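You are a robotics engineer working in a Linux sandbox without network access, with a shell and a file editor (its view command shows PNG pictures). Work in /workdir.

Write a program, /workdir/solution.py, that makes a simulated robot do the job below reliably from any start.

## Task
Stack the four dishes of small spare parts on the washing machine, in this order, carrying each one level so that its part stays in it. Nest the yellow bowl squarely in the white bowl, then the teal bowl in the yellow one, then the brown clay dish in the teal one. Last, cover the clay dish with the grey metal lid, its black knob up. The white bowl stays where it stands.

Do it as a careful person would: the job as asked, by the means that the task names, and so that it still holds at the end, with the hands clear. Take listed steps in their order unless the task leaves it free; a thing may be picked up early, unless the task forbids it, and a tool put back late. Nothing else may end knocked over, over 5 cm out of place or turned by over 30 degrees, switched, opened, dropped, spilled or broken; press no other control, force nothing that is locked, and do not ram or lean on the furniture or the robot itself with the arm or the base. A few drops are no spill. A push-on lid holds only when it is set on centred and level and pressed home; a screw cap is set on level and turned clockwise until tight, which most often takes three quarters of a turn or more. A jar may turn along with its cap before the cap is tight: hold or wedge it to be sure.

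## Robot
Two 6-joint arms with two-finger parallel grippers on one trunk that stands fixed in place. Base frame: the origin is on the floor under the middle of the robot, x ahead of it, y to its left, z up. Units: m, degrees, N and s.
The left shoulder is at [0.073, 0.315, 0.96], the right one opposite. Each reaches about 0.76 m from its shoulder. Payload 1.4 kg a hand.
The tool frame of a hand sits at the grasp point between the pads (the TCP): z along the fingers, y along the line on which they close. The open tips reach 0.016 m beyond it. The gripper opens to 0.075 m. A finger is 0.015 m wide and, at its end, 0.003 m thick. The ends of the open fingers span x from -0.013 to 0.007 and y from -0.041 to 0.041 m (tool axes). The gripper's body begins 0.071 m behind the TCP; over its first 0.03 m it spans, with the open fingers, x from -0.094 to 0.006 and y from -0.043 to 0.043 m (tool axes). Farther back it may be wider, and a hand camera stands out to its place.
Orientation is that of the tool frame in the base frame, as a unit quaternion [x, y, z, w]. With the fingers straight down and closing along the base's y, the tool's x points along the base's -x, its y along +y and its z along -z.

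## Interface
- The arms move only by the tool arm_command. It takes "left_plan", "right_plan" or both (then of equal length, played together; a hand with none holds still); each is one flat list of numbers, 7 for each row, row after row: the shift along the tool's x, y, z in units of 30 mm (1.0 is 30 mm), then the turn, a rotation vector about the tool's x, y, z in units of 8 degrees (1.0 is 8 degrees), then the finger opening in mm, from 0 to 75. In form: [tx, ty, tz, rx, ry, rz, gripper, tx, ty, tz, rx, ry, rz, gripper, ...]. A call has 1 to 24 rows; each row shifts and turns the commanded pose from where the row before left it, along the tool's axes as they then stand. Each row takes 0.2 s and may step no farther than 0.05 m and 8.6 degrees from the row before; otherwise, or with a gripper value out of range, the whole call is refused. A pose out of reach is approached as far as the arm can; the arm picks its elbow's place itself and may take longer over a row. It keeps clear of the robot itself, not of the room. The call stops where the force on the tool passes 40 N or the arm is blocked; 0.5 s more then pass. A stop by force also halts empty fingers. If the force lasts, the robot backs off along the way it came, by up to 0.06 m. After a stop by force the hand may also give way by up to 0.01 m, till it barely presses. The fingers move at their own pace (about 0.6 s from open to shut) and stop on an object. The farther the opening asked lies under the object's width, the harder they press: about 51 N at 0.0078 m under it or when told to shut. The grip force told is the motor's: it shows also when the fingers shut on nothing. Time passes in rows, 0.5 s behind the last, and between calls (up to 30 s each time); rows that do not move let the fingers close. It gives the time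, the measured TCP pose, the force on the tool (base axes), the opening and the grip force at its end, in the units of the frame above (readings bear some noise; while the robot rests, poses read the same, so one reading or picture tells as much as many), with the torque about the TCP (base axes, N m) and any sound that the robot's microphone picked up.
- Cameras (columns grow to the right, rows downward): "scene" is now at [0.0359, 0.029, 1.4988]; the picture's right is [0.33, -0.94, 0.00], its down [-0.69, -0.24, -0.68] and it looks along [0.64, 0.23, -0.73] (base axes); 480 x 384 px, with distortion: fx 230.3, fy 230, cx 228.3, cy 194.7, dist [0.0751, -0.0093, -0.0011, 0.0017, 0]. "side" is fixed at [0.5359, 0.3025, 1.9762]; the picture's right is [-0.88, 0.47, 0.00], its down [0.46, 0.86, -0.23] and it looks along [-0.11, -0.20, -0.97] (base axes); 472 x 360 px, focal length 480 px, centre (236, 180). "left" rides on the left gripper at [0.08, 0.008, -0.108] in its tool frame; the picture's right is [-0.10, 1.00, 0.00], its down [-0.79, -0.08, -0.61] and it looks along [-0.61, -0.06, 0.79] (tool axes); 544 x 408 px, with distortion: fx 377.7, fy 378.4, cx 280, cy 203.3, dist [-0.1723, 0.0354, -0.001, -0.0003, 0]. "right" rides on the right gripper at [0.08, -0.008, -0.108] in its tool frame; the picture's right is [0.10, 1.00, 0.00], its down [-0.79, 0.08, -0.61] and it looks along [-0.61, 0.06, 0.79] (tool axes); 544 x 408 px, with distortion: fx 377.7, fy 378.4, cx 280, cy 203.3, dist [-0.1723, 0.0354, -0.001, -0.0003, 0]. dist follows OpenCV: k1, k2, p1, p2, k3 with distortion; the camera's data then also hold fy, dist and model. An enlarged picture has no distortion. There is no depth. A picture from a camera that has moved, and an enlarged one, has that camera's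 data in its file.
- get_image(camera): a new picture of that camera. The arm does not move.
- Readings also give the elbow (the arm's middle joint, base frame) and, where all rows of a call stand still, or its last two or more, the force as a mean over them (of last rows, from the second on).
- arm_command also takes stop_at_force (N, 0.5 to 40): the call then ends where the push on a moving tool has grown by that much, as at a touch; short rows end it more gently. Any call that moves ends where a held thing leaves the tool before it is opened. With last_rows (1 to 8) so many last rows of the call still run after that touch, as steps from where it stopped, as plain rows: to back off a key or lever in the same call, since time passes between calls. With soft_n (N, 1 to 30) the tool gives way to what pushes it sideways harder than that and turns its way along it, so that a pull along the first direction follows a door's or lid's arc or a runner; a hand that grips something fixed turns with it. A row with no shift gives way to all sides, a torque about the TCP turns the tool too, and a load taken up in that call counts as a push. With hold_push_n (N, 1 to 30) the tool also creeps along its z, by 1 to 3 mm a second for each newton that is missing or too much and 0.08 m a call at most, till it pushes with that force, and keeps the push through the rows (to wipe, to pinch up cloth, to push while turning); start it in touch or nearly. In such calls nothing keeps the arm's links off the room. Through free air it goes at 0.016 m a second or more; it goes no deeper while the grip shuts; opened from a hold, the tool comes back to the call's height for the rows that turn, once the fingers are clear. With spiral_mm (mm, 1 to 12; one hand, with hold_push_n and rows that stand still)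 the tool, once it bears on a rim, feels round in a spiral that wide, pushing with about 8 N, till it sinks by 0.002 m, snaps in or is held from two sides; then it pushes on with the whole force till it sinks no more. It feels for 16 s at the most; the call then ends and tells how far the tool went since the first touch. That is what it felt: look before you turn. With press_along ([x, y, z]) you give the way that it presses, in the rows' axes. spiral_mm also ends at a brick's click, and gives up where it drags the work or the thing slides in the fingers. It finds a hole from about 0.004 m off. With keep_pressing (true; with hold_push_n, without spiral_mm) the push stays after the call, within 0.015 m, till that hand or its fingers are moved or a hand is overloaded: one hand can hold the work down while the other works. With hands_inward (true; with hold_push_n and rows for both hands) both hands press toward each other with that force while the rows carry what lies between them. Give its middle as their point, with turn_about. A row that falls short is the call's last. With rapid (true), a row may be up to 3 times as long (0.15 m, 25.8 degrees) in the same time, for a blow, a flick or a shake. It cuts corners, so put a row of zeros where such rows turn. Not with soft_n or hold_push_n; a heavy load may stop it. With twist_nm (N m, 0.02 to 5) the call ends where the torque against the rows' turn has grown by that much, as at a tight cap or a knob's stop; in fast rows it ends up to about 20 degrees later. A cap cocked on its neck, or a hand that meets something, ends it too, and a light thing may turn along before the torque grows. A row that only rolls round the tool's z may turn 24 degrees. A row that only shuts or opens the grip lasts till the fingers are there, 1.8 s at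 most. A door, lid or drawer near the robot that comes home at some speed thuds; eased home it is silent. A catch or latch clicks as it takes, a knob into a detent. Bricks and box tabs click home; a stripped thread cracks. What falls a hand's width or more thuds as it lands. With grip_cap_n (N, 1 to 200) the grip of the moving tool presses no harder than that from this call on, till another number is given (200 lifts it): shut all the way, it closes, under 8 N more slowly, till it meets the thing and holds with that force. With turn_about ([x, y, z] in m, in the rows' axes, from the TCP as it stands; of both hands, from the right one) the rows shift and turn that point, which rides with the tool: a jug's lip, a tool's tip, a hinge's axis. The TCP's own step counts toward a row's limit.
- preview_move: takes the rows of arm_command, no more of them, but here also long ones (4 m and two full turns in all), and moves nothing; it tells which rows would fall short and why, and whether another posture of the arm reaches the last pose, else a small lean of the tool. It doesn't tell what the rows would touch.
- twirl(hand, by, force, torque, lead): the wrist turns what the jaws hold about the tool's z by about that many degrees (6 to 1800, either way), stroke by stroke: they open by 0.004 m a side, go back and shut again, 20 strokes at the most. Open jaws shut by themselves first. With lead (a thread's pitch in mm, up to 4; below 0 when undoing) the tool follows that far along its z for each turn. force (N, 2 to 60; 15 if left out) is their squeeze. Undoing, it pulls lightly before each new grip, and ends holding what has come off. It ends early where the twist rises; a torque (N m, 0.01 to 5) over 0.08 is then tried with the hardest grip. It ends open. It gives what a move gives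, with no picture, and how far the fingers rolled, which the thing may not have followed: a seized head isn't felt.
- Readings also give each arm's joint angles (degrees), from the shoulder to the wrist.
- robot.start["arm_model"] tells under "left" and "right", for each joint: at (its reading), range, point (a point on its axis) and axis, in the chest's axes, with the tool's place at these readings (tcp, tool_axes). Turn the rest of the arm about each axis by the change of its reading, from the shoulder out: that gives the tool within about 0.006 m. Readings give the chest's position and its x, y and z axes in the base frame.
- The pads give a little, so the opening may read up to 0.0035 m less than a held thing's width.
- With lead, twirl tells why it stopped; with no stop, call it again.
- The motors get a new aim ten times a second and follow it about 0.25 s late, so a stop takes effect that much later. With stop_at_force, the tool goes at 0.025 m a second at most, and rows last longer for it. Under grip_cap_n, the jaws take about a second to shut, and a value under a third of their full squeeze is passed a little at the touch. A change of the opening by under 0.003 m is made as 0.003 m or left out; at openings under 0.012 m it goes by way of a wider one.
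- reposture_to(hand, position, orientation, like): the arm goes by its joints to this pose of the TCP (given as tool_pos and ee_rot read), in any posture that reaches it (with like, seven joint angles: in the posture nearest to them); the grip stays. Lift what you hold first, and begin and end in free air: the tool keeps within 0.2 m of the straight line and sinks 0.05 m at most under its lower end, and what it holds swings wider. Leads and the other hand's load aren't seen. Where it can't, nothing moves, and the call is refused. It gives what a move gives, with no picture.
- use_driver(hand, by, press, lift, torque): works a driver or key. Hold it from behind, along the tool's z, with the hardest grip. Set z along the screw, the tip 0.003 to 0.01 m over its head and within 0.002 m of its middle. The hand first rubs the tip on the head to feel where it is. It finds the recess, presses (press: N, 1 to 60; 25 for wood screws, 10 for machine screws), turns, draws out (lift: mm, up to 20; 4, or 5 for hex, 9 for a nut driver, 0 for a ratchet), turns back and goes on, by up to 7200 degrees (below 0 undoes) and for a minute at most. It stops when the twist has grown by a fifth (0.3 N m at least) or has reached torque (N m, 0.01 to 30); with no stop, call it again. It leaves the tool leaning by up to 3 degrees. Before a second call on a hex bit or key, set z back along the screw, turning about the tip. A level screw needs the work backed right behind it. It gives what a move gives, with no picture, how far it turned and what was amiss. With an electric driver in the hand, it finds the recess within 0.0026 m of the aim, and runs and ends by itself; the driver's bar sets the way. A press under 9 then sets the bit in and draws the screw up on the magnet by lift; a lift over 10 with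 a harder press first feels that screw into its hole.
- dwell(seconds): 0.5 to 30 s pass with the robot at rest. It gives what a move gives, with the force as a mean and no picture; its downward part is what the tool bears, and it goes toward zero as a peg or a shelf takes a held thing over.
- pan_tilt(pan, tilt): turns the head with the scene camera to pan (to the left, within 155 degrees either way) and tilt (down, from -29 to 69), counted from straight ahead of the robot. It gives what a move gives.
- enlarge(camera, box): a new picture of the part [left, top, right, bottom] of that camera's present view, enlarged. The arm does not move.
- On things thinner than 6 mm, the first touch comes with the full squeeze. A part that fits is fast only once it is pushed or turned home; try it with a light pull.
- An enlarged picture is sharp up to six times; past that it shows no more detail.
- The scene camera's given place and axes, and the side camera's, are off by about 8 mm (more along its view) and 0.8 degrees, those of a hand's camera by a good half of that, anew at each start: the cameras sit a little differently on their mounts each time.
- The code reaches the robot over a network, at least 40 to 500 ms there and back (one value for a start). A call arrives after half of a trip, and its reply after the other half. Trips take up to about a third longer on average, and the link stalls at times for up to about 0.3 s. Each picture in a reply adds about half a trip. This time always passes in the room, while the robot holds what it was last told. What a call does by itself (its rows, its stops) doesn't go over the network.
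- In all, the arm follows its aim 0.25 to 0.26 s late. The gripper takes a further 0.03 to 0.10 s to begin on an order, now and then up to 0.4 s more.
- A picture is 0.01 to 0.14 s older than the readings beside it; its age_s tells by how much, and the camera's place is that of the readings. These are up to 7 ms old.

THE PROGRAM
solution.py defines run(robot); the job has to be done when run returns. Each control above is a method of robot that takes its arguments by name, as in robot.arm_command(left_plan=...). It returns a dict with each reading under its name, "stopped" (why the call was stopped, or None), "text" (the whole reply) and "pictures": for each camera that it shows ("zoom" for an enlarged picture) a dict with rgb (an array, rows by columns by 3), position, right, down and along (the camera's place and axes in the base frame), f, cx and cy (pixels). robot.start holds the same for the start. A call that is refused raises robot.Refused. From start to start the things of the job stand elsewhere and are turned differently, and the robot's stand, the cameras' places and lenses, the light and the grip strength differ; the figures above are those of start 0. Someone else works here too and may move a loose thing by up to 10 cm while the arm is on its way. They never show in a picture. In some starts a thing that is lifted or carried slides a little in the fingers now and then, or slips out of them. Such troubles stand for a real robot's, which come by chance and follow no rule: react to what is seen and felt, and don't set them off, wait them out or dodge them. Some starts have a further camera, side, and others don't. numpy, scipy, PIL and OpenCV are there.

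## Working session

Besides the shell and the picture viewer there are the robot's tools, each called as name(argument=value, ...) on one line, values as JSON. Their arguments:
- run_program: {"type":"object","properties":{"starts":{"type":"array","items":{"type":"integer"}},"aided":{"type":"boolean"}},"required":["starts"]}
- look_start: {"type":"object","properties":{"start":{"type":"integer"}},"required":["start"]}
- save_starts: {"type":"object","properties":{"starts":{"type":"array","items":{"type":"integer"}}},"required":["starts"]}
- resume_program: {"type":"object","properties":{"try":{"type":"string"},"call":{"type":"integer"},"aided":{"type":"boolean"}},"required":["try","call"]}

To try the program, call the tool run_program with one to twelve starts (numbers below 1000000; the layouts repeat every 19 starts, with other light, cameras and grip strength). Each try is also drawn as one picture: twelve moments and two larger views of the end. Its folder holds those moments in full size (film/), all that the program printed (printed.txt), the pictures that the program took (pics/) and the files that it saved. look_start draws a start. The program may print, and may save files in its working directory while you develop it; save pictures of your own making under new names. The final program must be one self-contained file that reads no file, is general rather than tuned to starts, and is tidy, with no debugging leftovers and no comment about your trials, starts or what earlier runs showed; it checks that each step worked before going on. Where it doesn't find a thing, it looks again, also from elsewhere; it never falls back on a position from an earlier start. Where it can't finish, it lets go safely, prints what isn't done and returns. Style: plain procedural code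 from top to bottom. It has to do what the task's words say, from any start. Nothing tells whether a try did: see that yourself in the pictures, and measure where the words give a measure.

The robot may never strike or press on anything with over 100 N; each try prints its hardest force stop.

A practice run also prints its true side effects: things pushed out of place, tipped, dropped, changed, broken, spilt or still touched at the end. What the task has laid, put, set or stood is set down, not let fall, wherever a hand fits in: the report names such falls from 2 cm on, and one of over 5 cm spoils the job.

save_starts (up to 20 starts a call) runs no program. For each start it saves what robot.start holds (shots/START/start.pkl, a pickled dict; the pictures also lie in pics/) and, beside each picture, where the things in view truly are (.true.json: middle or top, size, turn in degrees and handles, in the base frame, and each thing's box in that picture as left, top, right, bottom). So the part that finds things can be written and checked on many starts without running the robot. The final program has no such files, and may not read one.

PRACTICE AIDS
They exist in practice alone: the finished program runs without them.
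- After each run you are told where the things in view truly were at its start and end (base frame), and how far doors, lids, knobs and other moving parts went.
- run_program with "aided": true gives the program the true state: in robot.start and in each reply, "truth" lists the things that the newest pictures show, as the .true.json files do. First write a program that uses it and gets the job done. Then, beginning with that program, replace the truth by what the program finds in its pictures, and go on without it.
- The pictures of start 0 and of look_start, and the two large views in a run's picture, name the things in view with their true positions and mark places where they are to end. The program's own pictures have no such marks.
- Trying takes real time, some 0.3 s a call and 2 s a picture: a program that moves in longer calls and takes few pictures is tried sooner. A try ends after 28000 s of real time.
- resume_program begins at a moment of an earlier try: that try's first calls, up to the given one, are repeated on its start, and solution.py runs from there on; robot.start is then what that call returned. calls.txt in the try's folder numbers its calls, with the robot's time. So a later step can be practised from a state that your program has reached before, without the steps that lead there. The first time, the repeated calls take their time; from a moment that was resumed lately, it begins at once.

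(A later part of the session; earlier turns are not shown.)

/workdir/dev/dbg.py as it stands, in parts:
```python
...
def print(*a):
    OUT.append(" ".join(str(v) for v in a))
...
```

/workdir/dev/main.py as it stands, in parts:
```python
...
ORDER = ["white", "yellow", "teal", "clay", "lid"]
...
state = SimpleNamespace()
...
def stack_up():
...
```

```bash
cd /workdir && sed -n 420,780p dev/main.py
```

```text
def developed(camera, pic):
    """A picture smoothed and freed of its camera's colour cast, which the pale room in its first picture tells."""
    rgb = cv2.GaussianBlur(pic["rgb"].astype(np.float32), (0, 0), 0.8)
    if camera not in state.gains:
        room = rgb[(rgb.max(-1) > 80) & (rgb.min(-1) > 0.45 * rgb.max(-1))]
        white = np.median(room, 0) if len(room) else np.ones(3, np.float32)
        state.gains[camera] = white.mean() / white
    gains = state.gains[camera]
    return {**pic, "rgb": np.minimum(rgb * gains, 255 * gains.min())}


def head_picture(middle=None, half=0.105):
    """An enlarged picture from the head: of the room round a point, or of the whole worktop."""
    head = state.head
    height, width = head["rgb"].shape[:2]
    if middle is None:
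        uv = pixels(head, np.array([(x, y, WORKTOP) for x in (0.33, 0.9) for y in (-0.42, 0.52)]))
        low, high = uv.min(0), uv.max(0)
    else:
        size = half * head["f"] / ((middle - head["position"]) @ head["along"]) * np.array([1.25, 1])
        low, high = pixels(head, middle) - size, pixels(head, middle) + size
    low = np.clip(low, 0, (width - 30, height - 30))
    high = np.clip(high, low + 24, (width, height))
    reply = state.robot.enlarge(camera="scene", box=[int(v) for v in (*low, *high)])
    dbg_pic(reply, "scene")  #DBG
    return developed("scene", reply["pictures"]["zoom"])


def hand_picture(hand):
    reply = state.robot.get_image(camera=hand)
    dbg_pic(reply, hand)  #DBG
    pic = developed(hand, reply["pictures"][hand])
    pic["position"] = pic["position"] - reading(hand)[:3, :3] @ state.mount.get(hand, np.zeros(3))
    return pic


def calibrate(hand):
    """Find where the hand's camera truly sits, from the place of the open fingers in its picture."""
    if hand not in state.mount:
        tool = reading(hand)
        seen, match, _ = fit(hand_picture(hand), "fingers", tool, 0.005, 0.01)
        if match > 0.6:
            state.mount[hand] = tool[:3, :3].T @ (seen[:3, 3] - tool[:3, 3])


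def head_look(name, guess, shift, tip):
    """The pose of a thing that stands free, as the head sees it near a guess; None if it isn't there."""
    pic = head_picture(apply(guess, (0, 0, 0.035)))
    seen, match = best_fit(pic, name, guess, shift, tip)
    return seen if match > 0.55 * CLEAR[name] and looks_right(pic, name, seen) else None


def part_shows(name):
    """Whether the head sees the red button or the black washer in its bowl."""
    M, (radius, height) = state.where[name], RIM[name]
    pic = head_picture(apply(M, (0, 0, 0.035)))
    opening = np.stack([circle(r, height) for r in np.arange(0.002, radius - 0.005, 0.002)])
    rgb = colours_at(pic, pixels(pic, apply(M, opening)))
    redness = (rgb[..., 0] - rgb[..., 1]) / (rgb.max(-1) + 12)
    return np.mean(redness > 0.5 if name == "yellow" else (redness > -0.15) & (rgb.max(-1) < 60)) > 0.003


def look_from_hand(hand):
    """A picture of the worktop from the hand's camera."""
    swing(hand, tool_pose(hand, (heading(hand, np.array([0.6, 0.07])), -10, 90, 70, 0, 0)))
    pic = hand_picture(hand)
    park(hand)
    return pic


def find(name, *guesses):
    """Find a thing afresh: where it is expected, else all over the worktop, from the head and then from each hand."""
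    guesses += (state.where[name],) if name in state.where else ()
    for guess in guesses:
        seen = head_look(name, guess, 0.008, 4)
        if seen is not None:
            return seen
    feet = {round(z, 2) for z in [state.worktop] + [M[2, 3] for M in guesses]}
    taken = [M[:2, 3] for other, M in state.where.items() if other != name and other not in state.stack]
    for viewer in ("head", "left", "right", "head"):
        pic = head_picture() if viewer == "head" else look_from_hand(viewer)
        places = [guess for foot in sorted(feet) for guess in likely_places(pic, name, foot)]
        if name == "lid" and len(state.stack) > 1:
            places += leaning_places(pic)
        for guess in places:
            if any(np.linalg.norm(place - guess[:2, 3]) < 0.07 for place in taken):
                continue
            seen = head_look(name, guess, 0.015, 2 + tipped(guess) / 12)
            if seen is None and viewer != "head":
                near, match = best_fit(pic, name, guess, 0.015, 4)
                seen = near if match > 0.6 * CLEAR[name] and looks_right(pic, name, near) else None
            if seen is not None:
                return seen
    raise Setback(f"the {WORDS[name]} is nowhere to be seen")


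def over_clay(point):
    return np.linalg.norm((point - rim_middle("clay", state.where["clay"]))[:2]) < 0.055


def reel_near(pic, middle):
    """The pose of the reel, standing or lying any way with its middle at the height of this point; None if it isn't there."""
    ways = [np.eye(3)] + [turn("z", way) @ turn("y", 90) for way in range(0, 180, 15)]
    fits = [fit(pic, "reel", pose(middle - R[:, 2] * RIM["reel"][1], R), np.array([0.006, 0.006, 0.002]), 4) for R in ways]
    seen, match, _ = max(fits, key=lambda found: found[1])
    pic["fits"] = [round(float(f[1]), 2) for f in fits]  #DBG
    return seen if match > 0.55 * CLEAR["reel"] and looks_right(pic, "reel", seen) else None


def find_reel():
    """The reel's pose in the clay dish, else on the worktop as the head or a hand sees it; None if it is nowhere."""
    floor = apply(state.where["clay"], (0, 0, FLOOR))
    for viewer in ("dish", "head", "left", "right"):
        pic = look_from_hand(viewer) if viewer in HANDS else head_picture(floor if viewer == "dish" else None)
        for place in likely_places(pic, "reel", floor[2] if viewer == "dish" else state.worktop):
            middle = rim_middle("reel", place)
            if over_clay(middle) == (viewer == "dish"):
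                seen = reel_near(head_picture(middle) if viewer == "head" else pic, middle)
                if seen is not None:
                    return seen
    return None


# ---------------------------------------------------------------------------- moving

def reading(hand):
    return pose(state.reply[hand + "_tool_pos"], Rotation.from_quat(state.reply[hand + "_ee_rot"]).as_matrix())


def follow(hand, poses, openings=None, **options):
    """Send the tool through these poses, one a row, leading each joint by its play."""
    openings = openings or [state.opening[hand]] * len(poses)
    for first in range(0, len(poses), 24):
        plan, aim, sent, lead = [], state.aim[hand], state.sent[hand], state.lead[hand]
        for goal, opening in zip(poses[first:first + 24], openings[first:first + 24]):
            q = joints(hand, goal)[0]
            change = q - joints(hand, aim)[0]
            lead = lead + (PLAY * np.sign(change) - lead) * np.minimum(abs(change) / 0.35, 1)
            led = tool_pose(hand, q + lead) @ np.linalg.inv(tool_pose(hand, q)) @ goal
            step = np.linalg.inv(sent) @ led
            plan += [*step[:3, 3] / 0.03, *Rotation.from_matrix(step[:3, :3]).as_rotvec(degrees=True) / 8, opening]
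            aim, sent = goal, led
        state.reply = state.robot.arm_command(**{hand + "_plan": [float(v) for v in plan]}, **options)
        state.aim[hand], state.sent[hand], state.lead[hand], state.opening[hand] = aim, sent, lead, opening
        dbg_move(hand)  #DBG
        if state.reply["stopped"] or "out of reach" in state.reply["text"]:
            start_from_reading(hand)
            if "left the tool" in state.reply["text"]:
                state.held = None
                raise Setback("it slipped out of the fingers")
            raise Setback(f"the {hand} arm didn't get there: {state.reply['stopped'] or 'out of reach'}")


def start_from_reading(hand):
    state.aim[hand], state.sent[hand], state.lead[hand] = reading(hand), reading(hand), np.zeros(6)


def eased(path, pace):
    """Poses along path(0..1) that start and end gently and lie at most `pace` metres apart."""
    probes = [path(s) for s in np.linspace(0, 1, 21)]
    longest = max(max(np.linalg.norm(shift), 0.25 * np.linalg.norm(rotation)) for shift, rotation in map(gap, probes, probes[1:]))
    count = max(2, math.ceil(20 * longest * 1.6 / pace))
    return [path(0.5 - 0.5 * math.cos(math.pi * k / count)) for k in range(1, count + 1)]


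def move(hand, goal, pace=0.02):
    start = state.aim[hand]
    follow(hand, eased(lambda s: blend(start, goal, s), pace))


def swing(hand, goal):
    """Go to a pose joint by joint, so that the whole way is within reach."""
    a, b = joints(hand, state.aim[hand])[0], joints(hand, goal)[0]
    follow(hand, eased(lambda s: tool_pose(hand, a + s * (b - a)), 0.028))


def steer(hand, goal, pace=0.015, within=0.0015, tries=5):
    """Bring the tool's reading to a pose, making up for sag and friction."""
    for _ in range(tries):
        shift, rotation = gap(reading(hand), goal)
        if np.linalg.norm(shift) < within and np.linalg.norm(rotation) < 8 * within:
            break
        aim = pose(state.aim[hand][:3, 3] + shift, spin(rotation) @ state.aim[hand][:3, :3])
        lead = np.linalg.norm(gap(goal, aim)[0])
        move(hand, blend(goal, aim, min(1, (0.04 if state.held else 0.02) / max(lead, 1e-6))), pace)


def set_fingers(hand, *openings, **options):
    follow(hand, [state.aim[hand]] * len(openings), list(openings), **options)


def drawn_back(hand, tool):
    """A pose high and near the shoulder, with the arm pointing the same way."""
    return tool_pose(hand, (joints(hand, tool)[0][0], -10, 90, 45, 0, 0))


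def park(hand):
    swing(hand, tool_pose(hand, (35 * HANDS[hand], 0, 80, 55, 0, 0)))
    set_fingers(hand, 75)
    state.busy = None


# ---------------------------------------------------------------------------- planning

def seat_on(name, below):
    """Where a thing comes to rest on the one below it: bowls level, the lid flat on the rim."""
    base = state.where[below]
    R = base[:3, :3] if name == "lid" else np.eye(3)
    return pose(rim_middle(below, base) + R[:, 2] * (SEAT[name] - RIM[below][1]), R)


def above(below):
    return pose(rim_middle(below, state.where[below]) + (0, 0, 0.025))


def on_stack(name):
    return np.linalg.norm(state.where[name][:2, 3] - state.where[state.stack[-1]][:2, 3]) < 0.1


def grip_in_dish(name, side, tilt, bite):
    """The tool in the frame of a dish that it holds by the knob, or by the wall on the dish's +x side."""
    lean = 0 if name == "lid" else WALL_LEAN
    R = turn("y", lean) @ turn("z", -90 * side) @ turn("y", 180 - tilt)
    if name == "lid":
        return pose((0, 0, KNOB_HEIGHT), R)
    bite = min(bite, 0.047 * math.cos(math.radians(tilt)))
    ahead = bite * math.tan(math.radians(tilt)) / 2 - 0.01
    corner = (0.0665 - bite * math.tan(math.radians(lean)), -side * ahead, RIM[name][1] - bite)
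    return pose(corner - R @ (0.007, 0, 0.016), R)


def facing(hand, M, bearing):
    """A dish's pose, turned about its axis so that its +x side lies at this bearing from the arm's heading."""
    return pose(M[:3, 3], upright_to(M[:3, 2]) @ turn("z", heading(hand, M[:3, 3]) + bearing))


def clearance(tool, balls, names):
    """The least distance of balls on the tool from the worktop and from the named things."""
    points = apply(tool, balls[:, :3])
    least = points[:, 2] - state.worktop - 0.008
    for name in names:
        foot = state.where[name][:3, 3]
        away = np.linalg.norm(points[:, :2] - foot[:2], axis=1)
        solids = ((0.083, 0.012), (0.055, 0.021), (0.017, 0.046)) if name == "lid" else ((RIM[name][0], RIM[name][1] + 0.002),)
        for radius, height in solids:
            beside, over = away - radius, points[:, 2] - foot[2] - height
            least = np.minimum(least, np.where((beside > 0) & (over > 0), np.hypot(beside, over), np.maximum(beside, over)))
    return (least - balls[:, 3]).min()


def strain(hand, tools, balls, names):
    """A cost that grows as poses come near the end of the arm's reach or near other things."""
    spare = min(joints(hand, tool)[1] for tool in tools)
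    room = min(clearance(tool, balls, names) for tool in tools)
    return (max(0, 0.03 - spare) / 0.01) ** 2 + (max(0, 0.022 - room) / 0.006) ** 2 + 100 * (spare < 0) + 100 * (room < 0.003)


def choose_grip(name, below):
    """The hand, grip and bearings that best serve both to pick a thing up and to lower it on the stack.

    A dish at the end of the reach may be gripped a little short: the closing fingers then draw it in.
    """
    others = [other for other in state.where if other != name]
    source, seat, bite = state.where[name], seat_on(name, below), BITE[name]
    if on_stack(name):
        bite = np.clip(rim_middle(name, source)[2] - rim_middle(below, state.where[below])[2] - 0.004, 0.01, bite)
    plans = []
    for hand, side, tilt, short in itertools.product(HANDS, (1, -1), range(35, 66, 5), (0,) if name == "lid" else (0, 0.014)):
        grip = grip_in_dish(name, side, tilt, bite)
        catch = shifted(grip, (-0.3 * short, side * short, 0))
        picks, places = [], []
        for bearing in side * (np.arange(60, 121, 15) if name == "lid" else np.arange(100, 161, 10)):
            bias = abs(abs(bearing) - (90 if name == "lid" else 125)) / 60
            goes = sum(tried[:2] == (name, hand) and abs(tried[2] - bearing) < 15 for tried in state.tried)
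            dish = facing(hand, source, bearing)
            tool, sunken = dish @ catch, -15 * dish[2, 0] * on_stack(name)
            tools = (backed(tool, 0.09), backed(tool, 0.045), tool, shifted(tool, (0, 0, 0.02)))
            picks.append((bias + sunken + max(0, goes - 0.5) + strain(hand, tools, np.r_[BODY, FINGERS], others), bearing))
            tools = [facing(hand, M, bearing) @ grip for M in (above(below), seat)]
            places.append((bias + strain(hand, tools + [backed(tools[1], 0.05)], BODY, others), bearing))
        cost = min(picks)[0] + min(places)[0] + abs(tilt - 42) / 12 + 1.5 * (side != HANDS[hand]) + 2.5 * (short > 0)
        plans.append(SimpleNamespace(cost=cost, hand=hand, grip=catch, pick=min(picks)[1], place=min(places)[1]))
        plans[-1].tilt = tilt + (short > 0)  #DBG
    best = min(plans, key=lambda plan: plan.cost)
    print("plan", name, best.hand, best.pick, best.place, best.tilt, round(best.cost, 1))  #DBG
    if best.cost > 100:
        raise Setback("no hand can reach it there")
    return best


def hovering(tool, distance):
    return shifted(backed(tool, distance), (0, 0, 0.4 * distance))


def room_in_clay(tool):
    """How far the half-open fingers stay from the inside of the clay dish."""
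    back = np.arange(-0.07, 0.017, 0.004)
    wide = np.interp(back, (-0.07, -0.012, 0.016), (0.053, 0.029, 0.024))
    edges = np.concatenate([np.c_[np.full(len(back), 0.006), side * wide, back] for side in (1, -1)])
    x, y, z = apply(np.linalg.inv(state.where["clay"]) @ tool, edges).T
    return (np.interp(z, (FLOOR, 0.027, 0.056, 0.07), (0.031, 0.0605, 0.0645, 0.09)) - np.hypot(x, y)).min()


def reel_holds(hand, middle, ways, depth):
    """The costs and poses of a tool that holds the reel with its middle here, heading these ways and closing level."""
    holds = []
    for way, tilt in itertools.product(ways, (10, 20, 30, 40, 48) + (() if over_clay(middle) else (-35,))):
        tool = backed(pose(middle, turn("z", way) @ turn("y", 180 - tilt)), depth)
        cost = strain(hand, [hovering(tool, distance) for distance in (0, 0.04, 0.08)], BODY, state.where)
        if over_clay(middle):
            cost += (max(0, 0.009 - room_in_clay(tool)) / 0.003) ** 2
        else:
            cost += strain(hand, [shifted(tool, (0, 0, 0.045))], FINGERS, state.where)
        holds.append((cost + abs(joints(hand, tool)[0][5]) / 100, tool))
    return [hold for hold in holds if hold[0] < 70]


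def choose_reel_move(reel):
    """The hand and the two tool poses that stand the reel in the clay dish or, failing that, lay it ready for that.

    Lying on the worktop across the arm's heading, it can be taken with the camera raised and turned on end.
    """
    ways = math.degrees(math.atan2(reel[1, 2], reel[0, 2])) + np.arange(0, 360, 15 if tipped(reel) < 45 else 90)
    spots = [np.r_[state.home[name][:2, 3], state.worktop + RIM["reel"][0]] for name in ORDER[1:-1]]
    source, moves = rim_middle("reel", reel), []
    for hand in HANDS:
        picks = reel_holds(hand, source, ways, 0.014 if over_clay(source) else 0.009)
        goals = [(0, apply(state.where["clay"], (0, 0, FLOOR + RIM["reel"][1])), np.eye(3)[2])]
        for spot in spots:
            across = turn("z", heading(hand, spot) - 72 * HANDS[hand])[:, 0]
            goals.append((60 * np.linalg.norm(spot - shoulder(hand)), spot, across))
        for detour, middle, axis in goals:
            for (a, pick), (b, place) in itertools.product(picks, reel_holds(hand, middle, range(0, 360, 10), 0.009)):
                askew = math.degrees(math.acos(min(1, abs(axis @ place[:3, :3] @ pick[:3, :3].T @ reel[:3, 2]))))
                moves.append((detour + a + b + (askew / 4) ** 2, hand, pick, place))
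    if not moves or min(move[0] for move in moves) > 100:
        raise Setback("no hand can reach it there")
    b = min(moves, key=lambda move: move[0]); print("reel plan", round(b[0], 1), b[1], [(T[:3, 3].round(3), joints(b[1], T)[0].round(), round(tipped(T))) for T in b[2:]])  #DBG
    return min(moves, key=lambda move: move[0])[1:]


def within_reach(hand, tool, spare=0.012):
    """The pose, drawn in toward the shoulder as far as the arm needs."""
    inward = -turn("z", heading(hand, tool[:3, 3]))[:, 0]
    for pull in np.arange(0, 0.12, 0.005):
        if joints(hand, shifted(tool, pull * inward))[1] >= spare:
            return shifted(tool, pull * inward)
    return tool


# ---------------------------------------------------------------------------- the steps

def hand_look(hand, name, guess, shift, tip, bearing=None):
    """A thing's pose as the hand's camera sees it, near a guess.

    With the bearing of a hand that is already at it, the view is too close to tell distance or tilt, and these are kept.
    """
    pic = hand_picture(hand)
    if bearing is None:
        seen, match = best_fit(pic, name, guess, shift, tip)
```

```bash
cd /workdir && sed -n 780,1130p dev/main.py
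```

```text
        seen, match = best_fit(pic, name, guess, shift, tip)
    else:
        seen, match, _ = fit(pic, name, guess, shift * np.array([1, 0.15, 0.8]), tip, facing(hand, guess, bearing)[:3, :3])
    if match < 0.4 * CLEAR[name] or not looks_right(pic, name, seen):
        raise Setback("it is no longer where it was seen")
    return seen


def pick_up(name, plan):
    """Close in on a thing by the hand's camera and grip it."""
    hand, seen = plan.hand, state.where[name]
    view = backed(facing(hand, seen, plan.pick) @ plan.grip, 0.10)
    state.busy = hand
    swing(hand, drawn_back(hand, view))
    swing(hand, within_reach(hand, shifted(view, (0, 0, 0.06))))
    move(hand, within_reach(hand, view))
    calibrate(hand)
    seen = hand_look(hand, name, seen, 0.015, 4)
    steer(hand, backed(facing(hand, seen, plan.pick) @ plan.grip, 0.045), within=0.003, tries=3)
    if name != "lid":
        set_fingers(hand, 45)
    seen = hand_look(hand, name, seen, 0.005, 2)
    for _ in range(3):
        steer(hand, facing(hand, seen, plan.pick) @ plan.grip, within=0.002)
        seen = hand_look(hand, name, seen, 0.004, 0.1, plan.pick)
        miss = np.linalg.norm(gap(reading(hand), facing(hand, seen, plan.pick) @ plan.grip)[0])
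        if miss < 0.003:
            break
    if miss > 0.008:
        raise Setback("the fingers don't get round it")
    dbg_truth("before close", name, hand)  #DBG
    set_fingers(hand, *((60, 50, 0) if name == "lid" else np.arange(36, 0, -3.5)), 0, grip_cap_n=5)
    dbg_truth("touch", name, hand)  #DBG
    set_fingers(hand, 0, 0, grip_cap_n=SQUEEZE[name])
    dbg_truth("closed", name, hand)  #DBG
    if not gripping(hand):
        raise Setback("the fingers shut on nothing")
    felt = facing(hand, seen, plan.pick)
    state.held = SimpleNamespace(name=name, hand=hand, hold=np.linalg.inv(reading(hand)) @ felt, trail=[],
                                 shift=rim_middle(name, state.where[name]) - rim_middle(name, felt),
                                 rotation=upright_to(state.where[name][:3, 2]) @ upright_to(felt[:3, 2]).T)


def gripping(hand):
    return state.opening[hand] == 0 and state.reply[hand + "_grip_width"] > 0.0008


def watch(shift=0.004, tip=2, note=True):
    """See from the head where the held thing is, and note how that differs from the arm's reading."""
    held = state.held
    if not gripping(held.hand):
        raise Setback("it slipped out of the fingers")
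    felt = reading(held.hand) @ held.hold
    R = held.rotation @ felt[:3, :3]
    guess = pose(rim_middle(held.name, felt) + held.shift - R[:, 2] * RIM[held.name][1], R)
    held.picture = head_picture(apply(guess, (0, 0, 0.025)))
    seen, match = best_fit(held.picture, held.name, guess, shift, tip)
    if match < 0.25 * CLEAR[held.name]:
        raise Setback("the head doesn't see it in the hand")
    if note:
        held.shift = rim_middle(held.name, seen) - rim_middle(held.name, felt)
        held.rotation = upright_to(seen[:3, 2]) @ upright_to(felt[:3, 2]).T
    return seen


def tool_for(goal, bearing):
    """The tool's reading at which the head would see the held thing at this pose."""
    held = state.held
    R = held.rotation.T @ facing(held.hand, goal, bearing)[:3, :3]
    return pose(rim_middle(held.name, goal) - held.shift - R[:, 2] * RIM[held.name][1], R) @ np.linalg.inv(held.hold)


def carry_to(goal, bearing, pace=0.012, within=0.002, tries=2, spare=0.008):
    """Bring the held thing to a pose, or as near to it as leaves this much reach to spare."""
    hand = state.held.hand
    steer(hand, within_reach(hand, tool_for(goal, bearing), spare), pace, within, tries)


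def leaned(M, bearing):
    """A pose of the held thing, tipped back by the few degrees that keep the elbow bent at the end of its reach."""
    held = state.held
    axis = turn("z", heading(held.hand, M[:3, 3]))[:, 1]
    for lean in range(MOST_LEAN + 1):
        goal = pose(M[:3, 3], spin(-math.radians(lean) * axis) @ M[:3, :3])
        if joints(held.hand, tool_for(goal, bearing))[1] > 0.022:
            break
    return goal


def lift(plan):
    """Take the gripped thing just clear of where it stands and see that it has come along."""
    held = state.held
    held.trail.append(reading(held.hand))
    source = state.where[held.name]
    carry_to(backed(source, -0.016 - tipped(source) / 1500), plan.pick, 0.008, 0.003, 3, spare=0.018)
    seen = watch(0.008, 4)
    dbg_truth("lifted", held.name, held.hand)  #DBG
    held.trail.append(reading(held.hand))
    return seen


def bring_over(lifted, below, plan):
    """Raise the held thing, look at the stack with the thing beside it, then carry it over the stack's middle."""
    held = state.held
    free = [state.home[name] for name in state.stack[1:] if on_stack(held.name)] + [state.home[held.name]]
    nearest = min(free, key=lambda M: np.linalg.norm(M[:3, 3] - shoulder(held.hand)))
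    source, home = (pose((*M[:2, 3], above(below)[2, 3])) for M in (lifted, nearest))
    carry_to(source, plan.pick, tries=1, spare=0.025)
    held.trail.append(reading(held.hand))
    aside = within_reach(held.hand, tool_for(home, plan.place), 0.025)
    if joints(held.hand, aside)[1] > 0.02:
        steer(held.hand, aside, 0.012, 0.004, 2)
    beside = watch(0.006, 3)
    dbg_truth("beside", held.name, held.hand)  #DBG
    held.trail.append(reading(held.hand))
    seen = head_look(below, state.where[below], 0.004, 2)
    if seen is not None:
        state.where[below] = seen
    over = leaned(above(below), plan.place)
    beside = pose((*beside[:2, 3], over[2, 3]))
    for share in (0.3, 1):
        carry_to(blend(beside, over, share), plan.place, tries=1)
        dbg_truth("way", held.name, held.hand)  #DBG
    for _ in range(3):
        seen = watch(0.005, 2)
        print("   over", ((seen[:3, 3] - over[:3, 3]) * 1000).round(1), round(tipped(seen), 1))  #DBG
        if np.linalg.norm(gap(seen, over)[0]) < 0.006 and tipped(seen, over) < 2.5:
            break
        carry_to(over, plan.place)
    held.trail.append(reading(held.hand))
    seen, match, _ = fit(held.picture, below, state.where[below], 0.003, 0.5)
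    if match < COVERED[below] or np.linalg.norm(gap(seen, state.where[below])[0][:2]) > 0.008:
        if state.doubted.get(below) is None or np.linalg.norm(gap(state.doubted[below], state.where[below])[0]) > 0.004:
            state.doubted[below] = state.where[below]
            raise Setback(f"the {WORDS[below]} doesn't show under it")


def bear_down(seat, bearing):
    """Lower the held thing in small steps, level and centred, till what lies under it bears all its weight."""
    name, hand, excess = state.held.name, state.held.hand, 0
    seat = shifted(seat, (-STRETCH, 0, 0))
    carry_to(leaned(shifted(seat, (0, 0, 0.026)), bearing), bearing)
    seen = watch()
    for _ in range(25):
        off = rim_middle(name, seen) - rim_middle(name, seat)
        aside, tool, aim = np.linalg.norm(off[:2]), reading(hand), state.aim[hand]
        step = 0.004 if aside < 0.002 or excess else 0.002
        touching, sag = excess > 0.002, aim[2, 3] - tool[2, 3]
        relief = np.clip(sag, 0, step) * touching
        aim = blend(aim, tool, relief / max(sag, 1e-6))  # the arm unbends as the load leaves it
        pivot = rim_middle(name, tool @ state.held.hold)
        if not touching or aside > 0.003:
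            aim = pose(pivot - 0.7 * off * (1, 1, 0), spin(0.7 * np.cross(seen[:3, 2], seat[:3, 2]))) @ pose(-pivot) @ aim
        move(hand, shifted(aim, (0, 0, relief - step)))
        felt = pivot - rim_middle(name, reading(hand) @ state.held.hold)
        before, seen = seen, watch(0.003, 1.5, note=off[2] > 0.015)
        sunk = (felt[2] + before[2, 3] - seen[2, 3]) / 2
        excess = 0 if sunk > 0.7 * step else excess + step - max(sunk, -0.001)
        print("   bear", ((rim_middle(name, seen) - rim_middle(name, seat)) * 1000).round(1), np.degrees(seen[:2, 2]).round(1), "sunk %.1f excess %.1f" % (sunk * 1000, excess * 1000))  #DBG
        dbg_truth("down", name, hand)  #DBG
        if sunk < 0.0015 and sag < 0.008 and excess > (0.007 if off[2] < 0.012 and aside < 0.003 else 0.013):
            break
        if off[2] < -0.022:
            raise Setback("nothing bears it where it should come to rest")
    if seen[2, 3] > seat[2, 3] + 0.016:
        raise Setback("it comes to rest too high")
    move(hand, shifted(reading(hand), (0, 0, 0.001)))


def let_go(hand):
    """Open the fingers a little, draw the hand away and park it."""
    state.held = None
    if state.opening[hand] == 0:
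        width = 1000 * state.reply[hand + "_grip_width"]
        set_fingers(hand, width + 11, width + 11, width + 11)
        move(hand, within_reach(hand, shifted(backed(state.aim[hand], 0.004), (0, 0, 0.008)), 0.008))
        set_fingers(hand, width + 20)
    if state.aim[hand][2, 3] < 1.1 and state.busy == hand:
        move(hand, within_reach(hand, shifted(backed(state.aim[hand], 0.04), (0, 0, 0.008)), 0.008), 0.01)
        move(hand, within_reach(hand, shifted(backed(state.aim[hand], 0.06), (0, 0, 0.02))))
        swing(hand, drawn_back(hand, state.aim[hand]))
    park(hand)


def put_on(name, below):
    """One go at setting a thing on the stack; the hands are clear afterwards."""
    try:
        plan = choose_grip(name, below)
        state.tried.append((name, plan.hand, plan.pick))
        pick_up(name, plan)
        bring_over(lift(plan), below, plan)
        dbg_snap("over " + name, plan)  #DBG
        bear_down(seat_on(name, below), plan.place)
        dbg_truth("seated", name, plan.hand)  #DBG
        let_go(plan.hand)
        dbg_truth("clear", name, plan.hand)  #DBG
    except (Setback, state.robot.Refused) as setback:
        print(f"The {WORDS[name]}: {setback}.")
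        dbg_truth("SETBACK", name, state.busy or "left")  #DBG
        back_out()


def back_out():
    """After a setback: put back what is still held the way it came, and take the hand away."""
    for _ in range(4):
        hand = state.busy
        if hand is None:
            return
        try:
            while state.held and gripping(hand) and state.held.trail:
                steer(hand, state.held.trail[-1], 0.012, 0.003, 3)
                if len(state.held.trail) == 1:
                    move(hand, shifted(state.aim[hand], (0, 0, -0.008)))
                state.held.trail.pop()
            let_go(hand)
        except (Setback, state.robot.Refused) as setback:
            print(f"Backing out: {setback}.")
    if state.busy:
        raise Setback(f"the {state.busy} arm can't get clear")


def come_down(hand, tool, name=None, known=None):
    """Bring the tool to a pose, corrected on the way by where the hand's camera sees a thing whose pose is known."""
    seen, goal = known, tool
    swing(hand, drawn_back(hand, tool))
    swing(hand, within_reach(hand, hovering(tool, 0.09)))
    for distance, shift, tip in ((0.04, 0.015, 4), (0.02, 0.005, 2), (0, 0.004, 1)):
        if name:
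            seen = hand_look(hand, name, seen, shift, tip)
            goal = shifted(tool, rim_middle(name, seen) - rim_middle(name, known))
        steer(hand, hovering(goal, distance), within=0.002, tries=3 if distance else 1)


def touch_down(hand):
    """Lower the tool in small steps till it no longer follows."""
    sag = state.aim[hand][2, 3] - reading(hand)[2, 3]
    for _ in range(10):
        move(hand, shifted(state.aim[hand], (0, 0, -0.003)))
        dbg_reel("touch", hand)  #DBG
        if state.aim[hand][2, 3] - reading(hand)[2, 3] < sag - 0.005:
            return move(hand, shifted(state.aim[hand], (0, 0, 0.004)))
    raise Setback("nothing bears it where it should come to rest")


def move_reel(reel):
    """Take the reel from where it is and set it down in the clay dish, or ready for that on the worktop."""
    hand, pick, place = choose_reel_move(reel)
    dish = "clay", state.where["clay"]
    state.busy = hand
    set_fingers(hand, 44)
    come_down(hand, pick, *(dish if over_clay(pick[:3, 3]) else ("reel", reel)))
    dbg_reel("at", hand)  #DBG
    set_fingers(hand, 0, 0, 0, grip_cap_n=15)
    dbg_reel("shut", hand)  #DBG
    if not gripping(hand):
        raise Setback("the fingers shut on nothing")
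    state.held = SimpleNamespace(trail=[reading(hand)])
    move(hand, within_reach(hand, hovering(state.aim[hand], 0.08)))
    state.held.trail.append(reading(hand))
    come_down(hand, shifted(place, (0, 0, 0.006)), *(dish if over_clay(place[:3, 3]) else ()))
    dbg_reel("over", hand)  #DBG
    touch_down(hand)
    let_go(hand)


def sits_squarely(name, below, most_tilt):
    """Whether a thing, as last seen, is seated on the one below it. A level bowl at the seat's height can only be nested."""
    seat = seat_on(name, below)
    off = rim_middle(name, state.where[name]) - rim_middle(name, seat)
    print("   stands?", name, (off * 1000).round(1), np.degrees(state.where[name][:2, 2]).round(1))  #DBG
    centred = np.linalg.norm(off[:2]) < (0.007 if name == "lid" else 0.11)
    return centred and -0.01 < off[2] < 0.012 and tipped(state.where[name], seat) < most_tilt


def follow_stack(name):
    """Note that the stack stands under this thing."""
    for lower in state.stack:
        if lower != name:
            M = state.where[lower]
            state.where[lower] = pose((*rim_middle(name, state.where[name])[:2], M[2, 3]), M[:3, :3])


def stand_reel(most_tilt):
    """Whether the reel stands in the clay dish. Where a slip has upset it, it is stood there again."""
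    for goes_left in range(5, -1, -1):
        reel = find_reel()
        print("reel", None if reel is None else (rim_middle("reel", reel).round(3), reel[:3, 2].round(2)))  #DBG
        stands = reel is not None and over_clay(rim_middle("reel", reel)) and tipped(reel) < 45
        if stands or reel is None or not goes_left or not sits_squarely("clay", "teal", most_tilt):
            return stands
        try:
            move_reel(reel)
        except (Setback, state.robot.Refused) as setback:
            print(f"The reel: {setback}.")
            back_out()
        state.where["clay"] = find("clay")


def stack_up():
    goes = dict.fromkeys(ORDER, 0)
    while len(state.stack) < len(ORDER):
        below, name = ORDER[len(state.stack) - 1:len(state.stack) + 1]
        if goes[name] == 6:
            raise Setback(f"the {WORDS[name]} won't go on the stack")
        goes[name] += 1
        dbg_snap("begin " + name, None)  #DBG
        put_on(name, below)
        state.where[name] = find(name, seat_on(name, below))
        most_tilt = min(2 + 3 * goes[name], 11)
        if name != "lid" and sits_squarely(name, below, most_tilt):
            state.part_kept[name] = stand_reel(most_tilt) if name == "clay" else part_shows(name)
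        if sits_squarely(name, below, most_tilt):
            follow_stack(name)
            state.stack.append(name)
        elif not on_stack(name):
            state.home[name] = state.where[name]
            state.where[below] = find(below)
            if below != "white" and not sits_squarely(below, state.stack[-2], 11):
                state.stack.pop()
            else:
                follow_stack(below)
        for other in ORDER[ORDER.index(name) + 1:]:
            state.where[other] = state.home[other] = find(other)


def run(robot):
    state.robot, state.reply, state.head = robot, robot.start, robot.start["pictures"]["scene"]
    state.aim, state.sent, state.lead = {}, {}, {}
    for hand in HANDS:
        start_from_reading(hand)
    state.opening = {hand: 75 for hand in HANDS}
    state.gains, state.mount, state.where, state.doubted, state.part_kept, state.tried = {}, {}, {}, {}, {}, []
    state.stack, state.worktop, state.busy, state.held = ["white"], WORKTOP, None, None
    try:
        for hand in HANDS:
            move(hand, shifted(state.aim[hand], (0, 0, 0.09)))
            park(hand)
            calibrate(hand)
        for name in ORDER[1:] + ORDER[:1]:
            state.where[name] = find(name)
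        state.worktop = np.median([M[2, 3] for M in state.where.values()])
        state.home = dict(state.where)
        stack_up()
    except (Setback, robot.Refused) as trouble:
        print(f"Giving up: {trouble}.")
    undone = [f"the {WORDS[name]} is not on the stack" for name in ORDER[len(state.stack):]]
    undone += [f"the part of the {WORDS[name]} doesn't show in its place" for name, kept in state.part_kept.items() if not kept]
    print(f"Not done: {'; '.join(undone)}." if undone else "Done: the dishes are stacked and covered.")
```

```bash
cd /workdir && cp dev/main.py dev/main_v30a.py && cat > dev/y2.py <<'E'

def exp():
    state.stack = ORDER[:4]
    stack_up()
    print(state.stack)
E
python3 dev/cold.py 4 dev/y2.py && tail -30 runs/038_start101/calls.txt | cut -c1-150; cat runs/038_start101/printed.txt; cat dev/dbg.py | head -150
```

```text
256 317.5 s enlarge
257 317.9 s enlarge
258 318.3 s enlarge
259 318.8 s enlarge
260 319.3 s enlarge
261 319.7 s enlarge
262 320.2 s enlarge
263 326.0 s arm_command
264 327.4 s arm_command
265 327.4 s get_image
266 332.8 s arm_command
267 334.2 s arm_command
268 335.0 s arm_command
269 335.1 s enlarge
270 335.5 s enlarge
271 335.9 s enlarge
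272 336.4 s enlarge
273 336.9 s enlarge
274 337.4 s enlarge
275 337.8 s enlarge
276 338.2 s enlarge
277 338.7 s enlarge
278 338.9 s enlarge
279 339.2 s enlarge
280 339.4 s enlarge
281 339.7 s enlarge
282 340.1 s enlarge
283 340.4 s enlarge
284 340.7 s enlarge
285 341.0 s enlarge
The lid: it is no longer where it was seen.
The lid: it slipped out of the fingers.
Giving up: the lid is nowhere to be seen.
Not done: the lid is not on the stack.


import pickle, traceback
np.set_printoptions(precision=4, suppress=True, linewidth=160)
LOG = dict(pics=[], fits=[], moves=[], snaps=[])
CALLS = [0]
import builtins
OUT = []
def print(*a):
    OUT.append(" ".join(str(v) for v in a))
def dbg_names(things):
    out = {}
    for t in things or ():
        n = {"bowl": "white", "clay bowl": "clay", "pot lid": "lid", "coat button": "button", "tap washer": "washer", "thread reel": "reel", "hex nut": "nut"}.get(t["name"])
        if t["name"] == "plastic bowl":
            n = "plastic"
            for u in things:
                if u["name"] in ("mill bowl", "fruit bowl") and np.linalg.norm(np.subtract(u["top"], t["centre"])) < 0.0295 and abs(np.linalg.norm(np.subtract(u["top"], t["centre"])) - 0.028) < 0.0016:
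                    n = "yellow" if u["name"] == "mill bowl" else "teal"
        if t["name"] == "breakfast bowl":
            out.setdefault("white", dict(centre=[t["top"][0], t["top"][1], t["top"][2] + 0.028], tilt=-1, yaw=t["yaw"]))
        if n:
            out[n] = t
    return out
def dbg_pic(reply, cam):
    pic = list(reply["pictures"].values())[0]
    pic["n"] = len(LOG["pics"])
    state.truth = dbg_names(reply.get("truth"))
    LOG["pics"].append(dict(cam=cam, pic={k: v for k, v in pic.items() if k != "rgb"}, png=cv2.imencode(".png", pic["rgb"])[1], truth=state.truth, t=state.reply["time_s"],
                            tools={h: reading(h) for h in HANDS}))
def dbg_fit(pic, name, guess, shift, tip, M, match, doubt):
    LOG["fits"].append(dict(n=pic.get("n"), position=pic["position"], name=name, guess=guess, shift=shift, tip=tip, M=M, match=match, doubt=doubt, dbg=pic["dbg"]))
    if pic.get("n") is None or not hasattr(state, "reply") or (len(LOG["fits"]) > 1 and LOG["fits"][-2]["n"] == pic["n"] and LOG["fits"][-2]["name"] == name and match < LOG["fits"][-2]["match"] + 0.08):
        return
    t = getattr(state, "truth", {}).get(name)
    err = "" if not t else " err %s" % ((apply(M, (0, 0, {"clay": 0.028, "lid": 0.023}.get(name, 0.033))) - t["centre"]) * 1000).round(0)
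    print("  fit %d %s %s d %s tilt %s m %.2f c %d dbt %.1f%s" % (pic["n"], LOG["pics"][pic["n"]]["cam"], name, ((rim_middle(name, M) - rim_middle(name, guess)) * 1000).round(1),
          np.degrees(M[:2, 2]).round(1) if name != "fingers" else "", match, looks_right(pic, name, M), doubt * 1000, err))
def dbg_move(hand):
    r = state.reply
    LOG["moves"].append(dict(hand=hand, aim=state.aim[hand], sent=state.sent[hand], read=reading(hand), t=r["time_s"], force=r[hand + "_wrist_force"], q=r.get(hand + "_joint angles"), width=r[hand + "_grip_width"], truth=dbg_names(r.get("truth"))))
    for k, v in r.items():
        if any(w in k for w in ("reach", "sound", "hear", "micro")) or (k == "stopped" and v):
            print("  !! t", r["time_s"], k, v)
def dbg_truth(tag, name, hand):
    r = state.reply
    t = dbg_names(r.get("truth"))
    print(" ", tag, "t", r["time_s"], "w", r[hand + "_grip_width"], r[hand + "_finger_force"], "F", r[hand + "_wrist_force"], "lag", (gap(state.aim[hand], reading(hand))[0] * 1000).round(0),
          *["| %s %s %s %s" % (n, t[n]["centre"], t[n].get("tilt"), t[n].get("yaw")) for n in (ORDER[ORDER.index(name) - 1], name) if n in t],
          *["| part %s %s" % ((np.subtract(t[p]["centre"], t[name]["centre"])[:2] * 1000).round(), t[p]["tilt"]) for p in [dict(yellow="button", teal="washer", clay="reel").get(name)] if p in t and name in t])
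def dbg_reel(tag, hand):
    r = state.reply
    t = dbg_names(r.get("truth"))
    print(" ", tag, "t", r["time_s"], "w", r[hand + "_grip_width"], "F", r[hand + "_wrist_force"], "tcp", reading(hand)[:3, 3].round(3), "lag", (gap(state.aim[hand], reading(hand))[0] * 1000).round(0),
          *["| %s %s %s" % (n, t[n]["centre"], t[n].get("tilt")) for n in ("reel", "clay") if n in t])
def dbg_snap(tag, plan):
    keep = {k: v for k, v in vars(state).items() if k not in ("robot", "reply", "truth")}
    keep["head"] = {k: (np.zeros(v.shape, np.uint8)[:, :, :0] if k == "rgb" else v) for k, v in state.head.items() if k not in ("soft", "dbg")}
    if keep.get("held"):
        keep["held"] = SimpleNamespace(**{k: v for k, v in vars(keep["held"]).items() if k != "picture"})
    LOG["snaps"].append((tag, CALLS[0], pickle.dumps((keep, plan))))
    print("snap", tag, "call", CALLS[0])
class Counting:
    def __init__(self, robot):
        self.robot = robot
    def __getattr__(self, name):
        f = getattr(self.robot, name)
        if name in ("start", "Refused"):
            return f
        def call(**k):
            CALLS[0] += 1
            return f(**k)
        return call
def dbg_jumps():
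    last = {}
    for m in sorted(LOG["moves"] + LOG["pics"], key=lambda m: m["t"]):
        tools = list(m["tools"].values()) if "tools" in m else [m["read"]]
        for n in ORDER:
            t = m["truth"].get(n)
            if not t:
                continue
            c = np.array(t["centre"])
            near = min(np.linalg.norm(T[:3, 3] - c) for T in tools)
            if n in last and np.linalg.norm(c - last[n][1]) > 0.012 and near > 0.1 and last[n][2] > 0.1:
                print("!! jump", n, "t", last[n][0], m["t"], last[n][1], c, "tool %.2f -> %.2f" % (last[n][2], near))
            last[n] = m["t"], c, near
plain_run = run
def run(robot):
    try:
        plain_run(Counting(robot))
    except Exception:
        print(traceback.format_exc())
    dbg_jumps()
    pickle.dump(LOG, open("log.pkl", "wb"))
    open("dbg.txt", "w").write("\n".join(OUT) + "\n")
    builtins.print("\n".join(l[:120] for l in OUT if l.startswith(("The ", "Not", "Trace", "Done")) or "!!" in l or l.startswith(("Back", "Giving"))))
```

resume_program(try="038_start101", call=239, aided=true)

```text
start 101: the program ran to its end; ended at 379 s after 63 calls; force stops 0; side effects: none; picture: runs/044_start101/film.png
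truly, at the start (base frame, m): plastic bowl middle [0.45, 0.265, 0.883], turned 90.0 degrees; breakfast bowl top [0.51, 0.065, 0.855], turned 90.0 degrees; plastic bowl middle [0.63, -0.125, 0.883], turned 90.0 degrees; mill bowl top [0.45, 0.265, 0.855], turned 90.0 degrees; clay bowl middle [0.63, 0.245, 0.878], turned 90.0 degrees; fruit bowl top [0.63, -0.125, 0.855], turned 90.0 degrees; pot lid middle [0.453, -0.127, 0.873], turned 91.0 degrees; coat button middle [0.45, 0.265, 0.857], turned 90.0 degrees; washing machine soap drawer middle [0.437, 0.266, 0.77], slid to 0.0 (shut 0.0, open 0.2); washing machine start button middle [0.354, -0.175, 0.76], slid to -0.0 (shut 0.0, open 0.002); tumble dryer start button middle [0.334, 0.465, 0.76], slid to -0.0 (shut 0.0, open 0.002); clothes peg middle [0.433, 0.47, 0.855], turned 121.0 degrees; arm of a red peg middle [0.441, 0.477, 0.855], turned to -0.0 degrees (shut 0.0, open 22.0); washing machine program dial middle [0.346, 0.085, 0.776], turned to -0.0 degrees (shut 0.0, open 315.0); clothes peg middle [0.456, 0.53, 0.855], turned 113.0 degrees; arm of a yellow peg middle [0.532, 0.471, 0.855], turned to -0.0 degrees (shut 0.0, open 22.0)
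truly, at the end (base frame, m): plastic bowl middle [0.51, 0.065, 0.906], turned 70.0 degrees; plastic bowl middle [0.51, 0.065, 0.932], turned 106.0 degrees; clay bowl middle [0.51, 0.066, 0.969], turned 72.0 degrees; fruit bowl top [0.51, 0.065, 0.904], turned 106.0 degrees; pot lid middle [0.514, 0.066, 1.02], turned 129.0 degrees; clothes peg middle [0.416, 0.574, 0.855], turned 53.0 degrees; arm of a yellow peg middle [0.426, 0.569, 0.855], turned to -0.0 degrees (shut 0.0, open 22.0); clothes peg middle [0.433, 0.47, 0.855], turned 121.0 degrees; clothes peg middle [0.456, 0.53, 0.855], turned 113.0 degrees; arm of a red peg middle [0.441, 0.477, 0.855], turned to -0.0 degrees (shut 0.0, open 22.0); arm of a blue peg middle [0.465, 0.536, 0.855], turned to -0.0 degrees (shut 0.0, open 22.0); clothes peg middle [0.431, 0.635, 0.855], turned -164.0 degrees; arm of a pink peg middle [0.426, 0.645, 0.855], turned to -0.0 degrees (shut 0.0, open 22.0); arm of a green peg middle [0.521, 0.521, 0.855], turned to -0.0 degrees (shut 0.0, open 22.0); clothes peg middle [0.5, 0.595, 0.855], turned 41.0 degrees; arm of a pink peg middle [0.509, 0.589, 0.855], turned to -0.0 degrees (shut 0.0, open 22.0)
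truly, parts that move: washing machine soap drawer slides from 0 (shut) to 200 (open) mm: 0 at the start, 0 to 0 on the way, 0 at the end; washing machine start button slides from 0 (shut) to 2 (open) mm: -0 at the start, -0 to -0 on the way, -0 at the end; tumble dryer start button slides from 0 (shut) to 2 (open) mm: -0 at the start, -0 to -0 on the way, -0 at the end; arm of a red peg turns from 0 (shut) to 22 (open) degrees: -0 at the start, -0 to -0 on the way, -0 at the end; washing machine program dial turns from 0 (shut) to 315 (open) degrees: -0 at the start, -0 to -0 on the way, -0 at the end; arm of a yellow peg turns from 0 (shut) to 22 (open) degrees: -0 at the start, -0 to -0 on the way, -0 at the end; arm of a blue peg turns from 0 (shut) to 22 (open) degrees: -0 at the start, -0 to -0 on the way, -0 at the end; detergent pump slides from 0 (shut) to 13 (open) mm: -0 at the start, -0 to -0 on the way, -0 at the end
```

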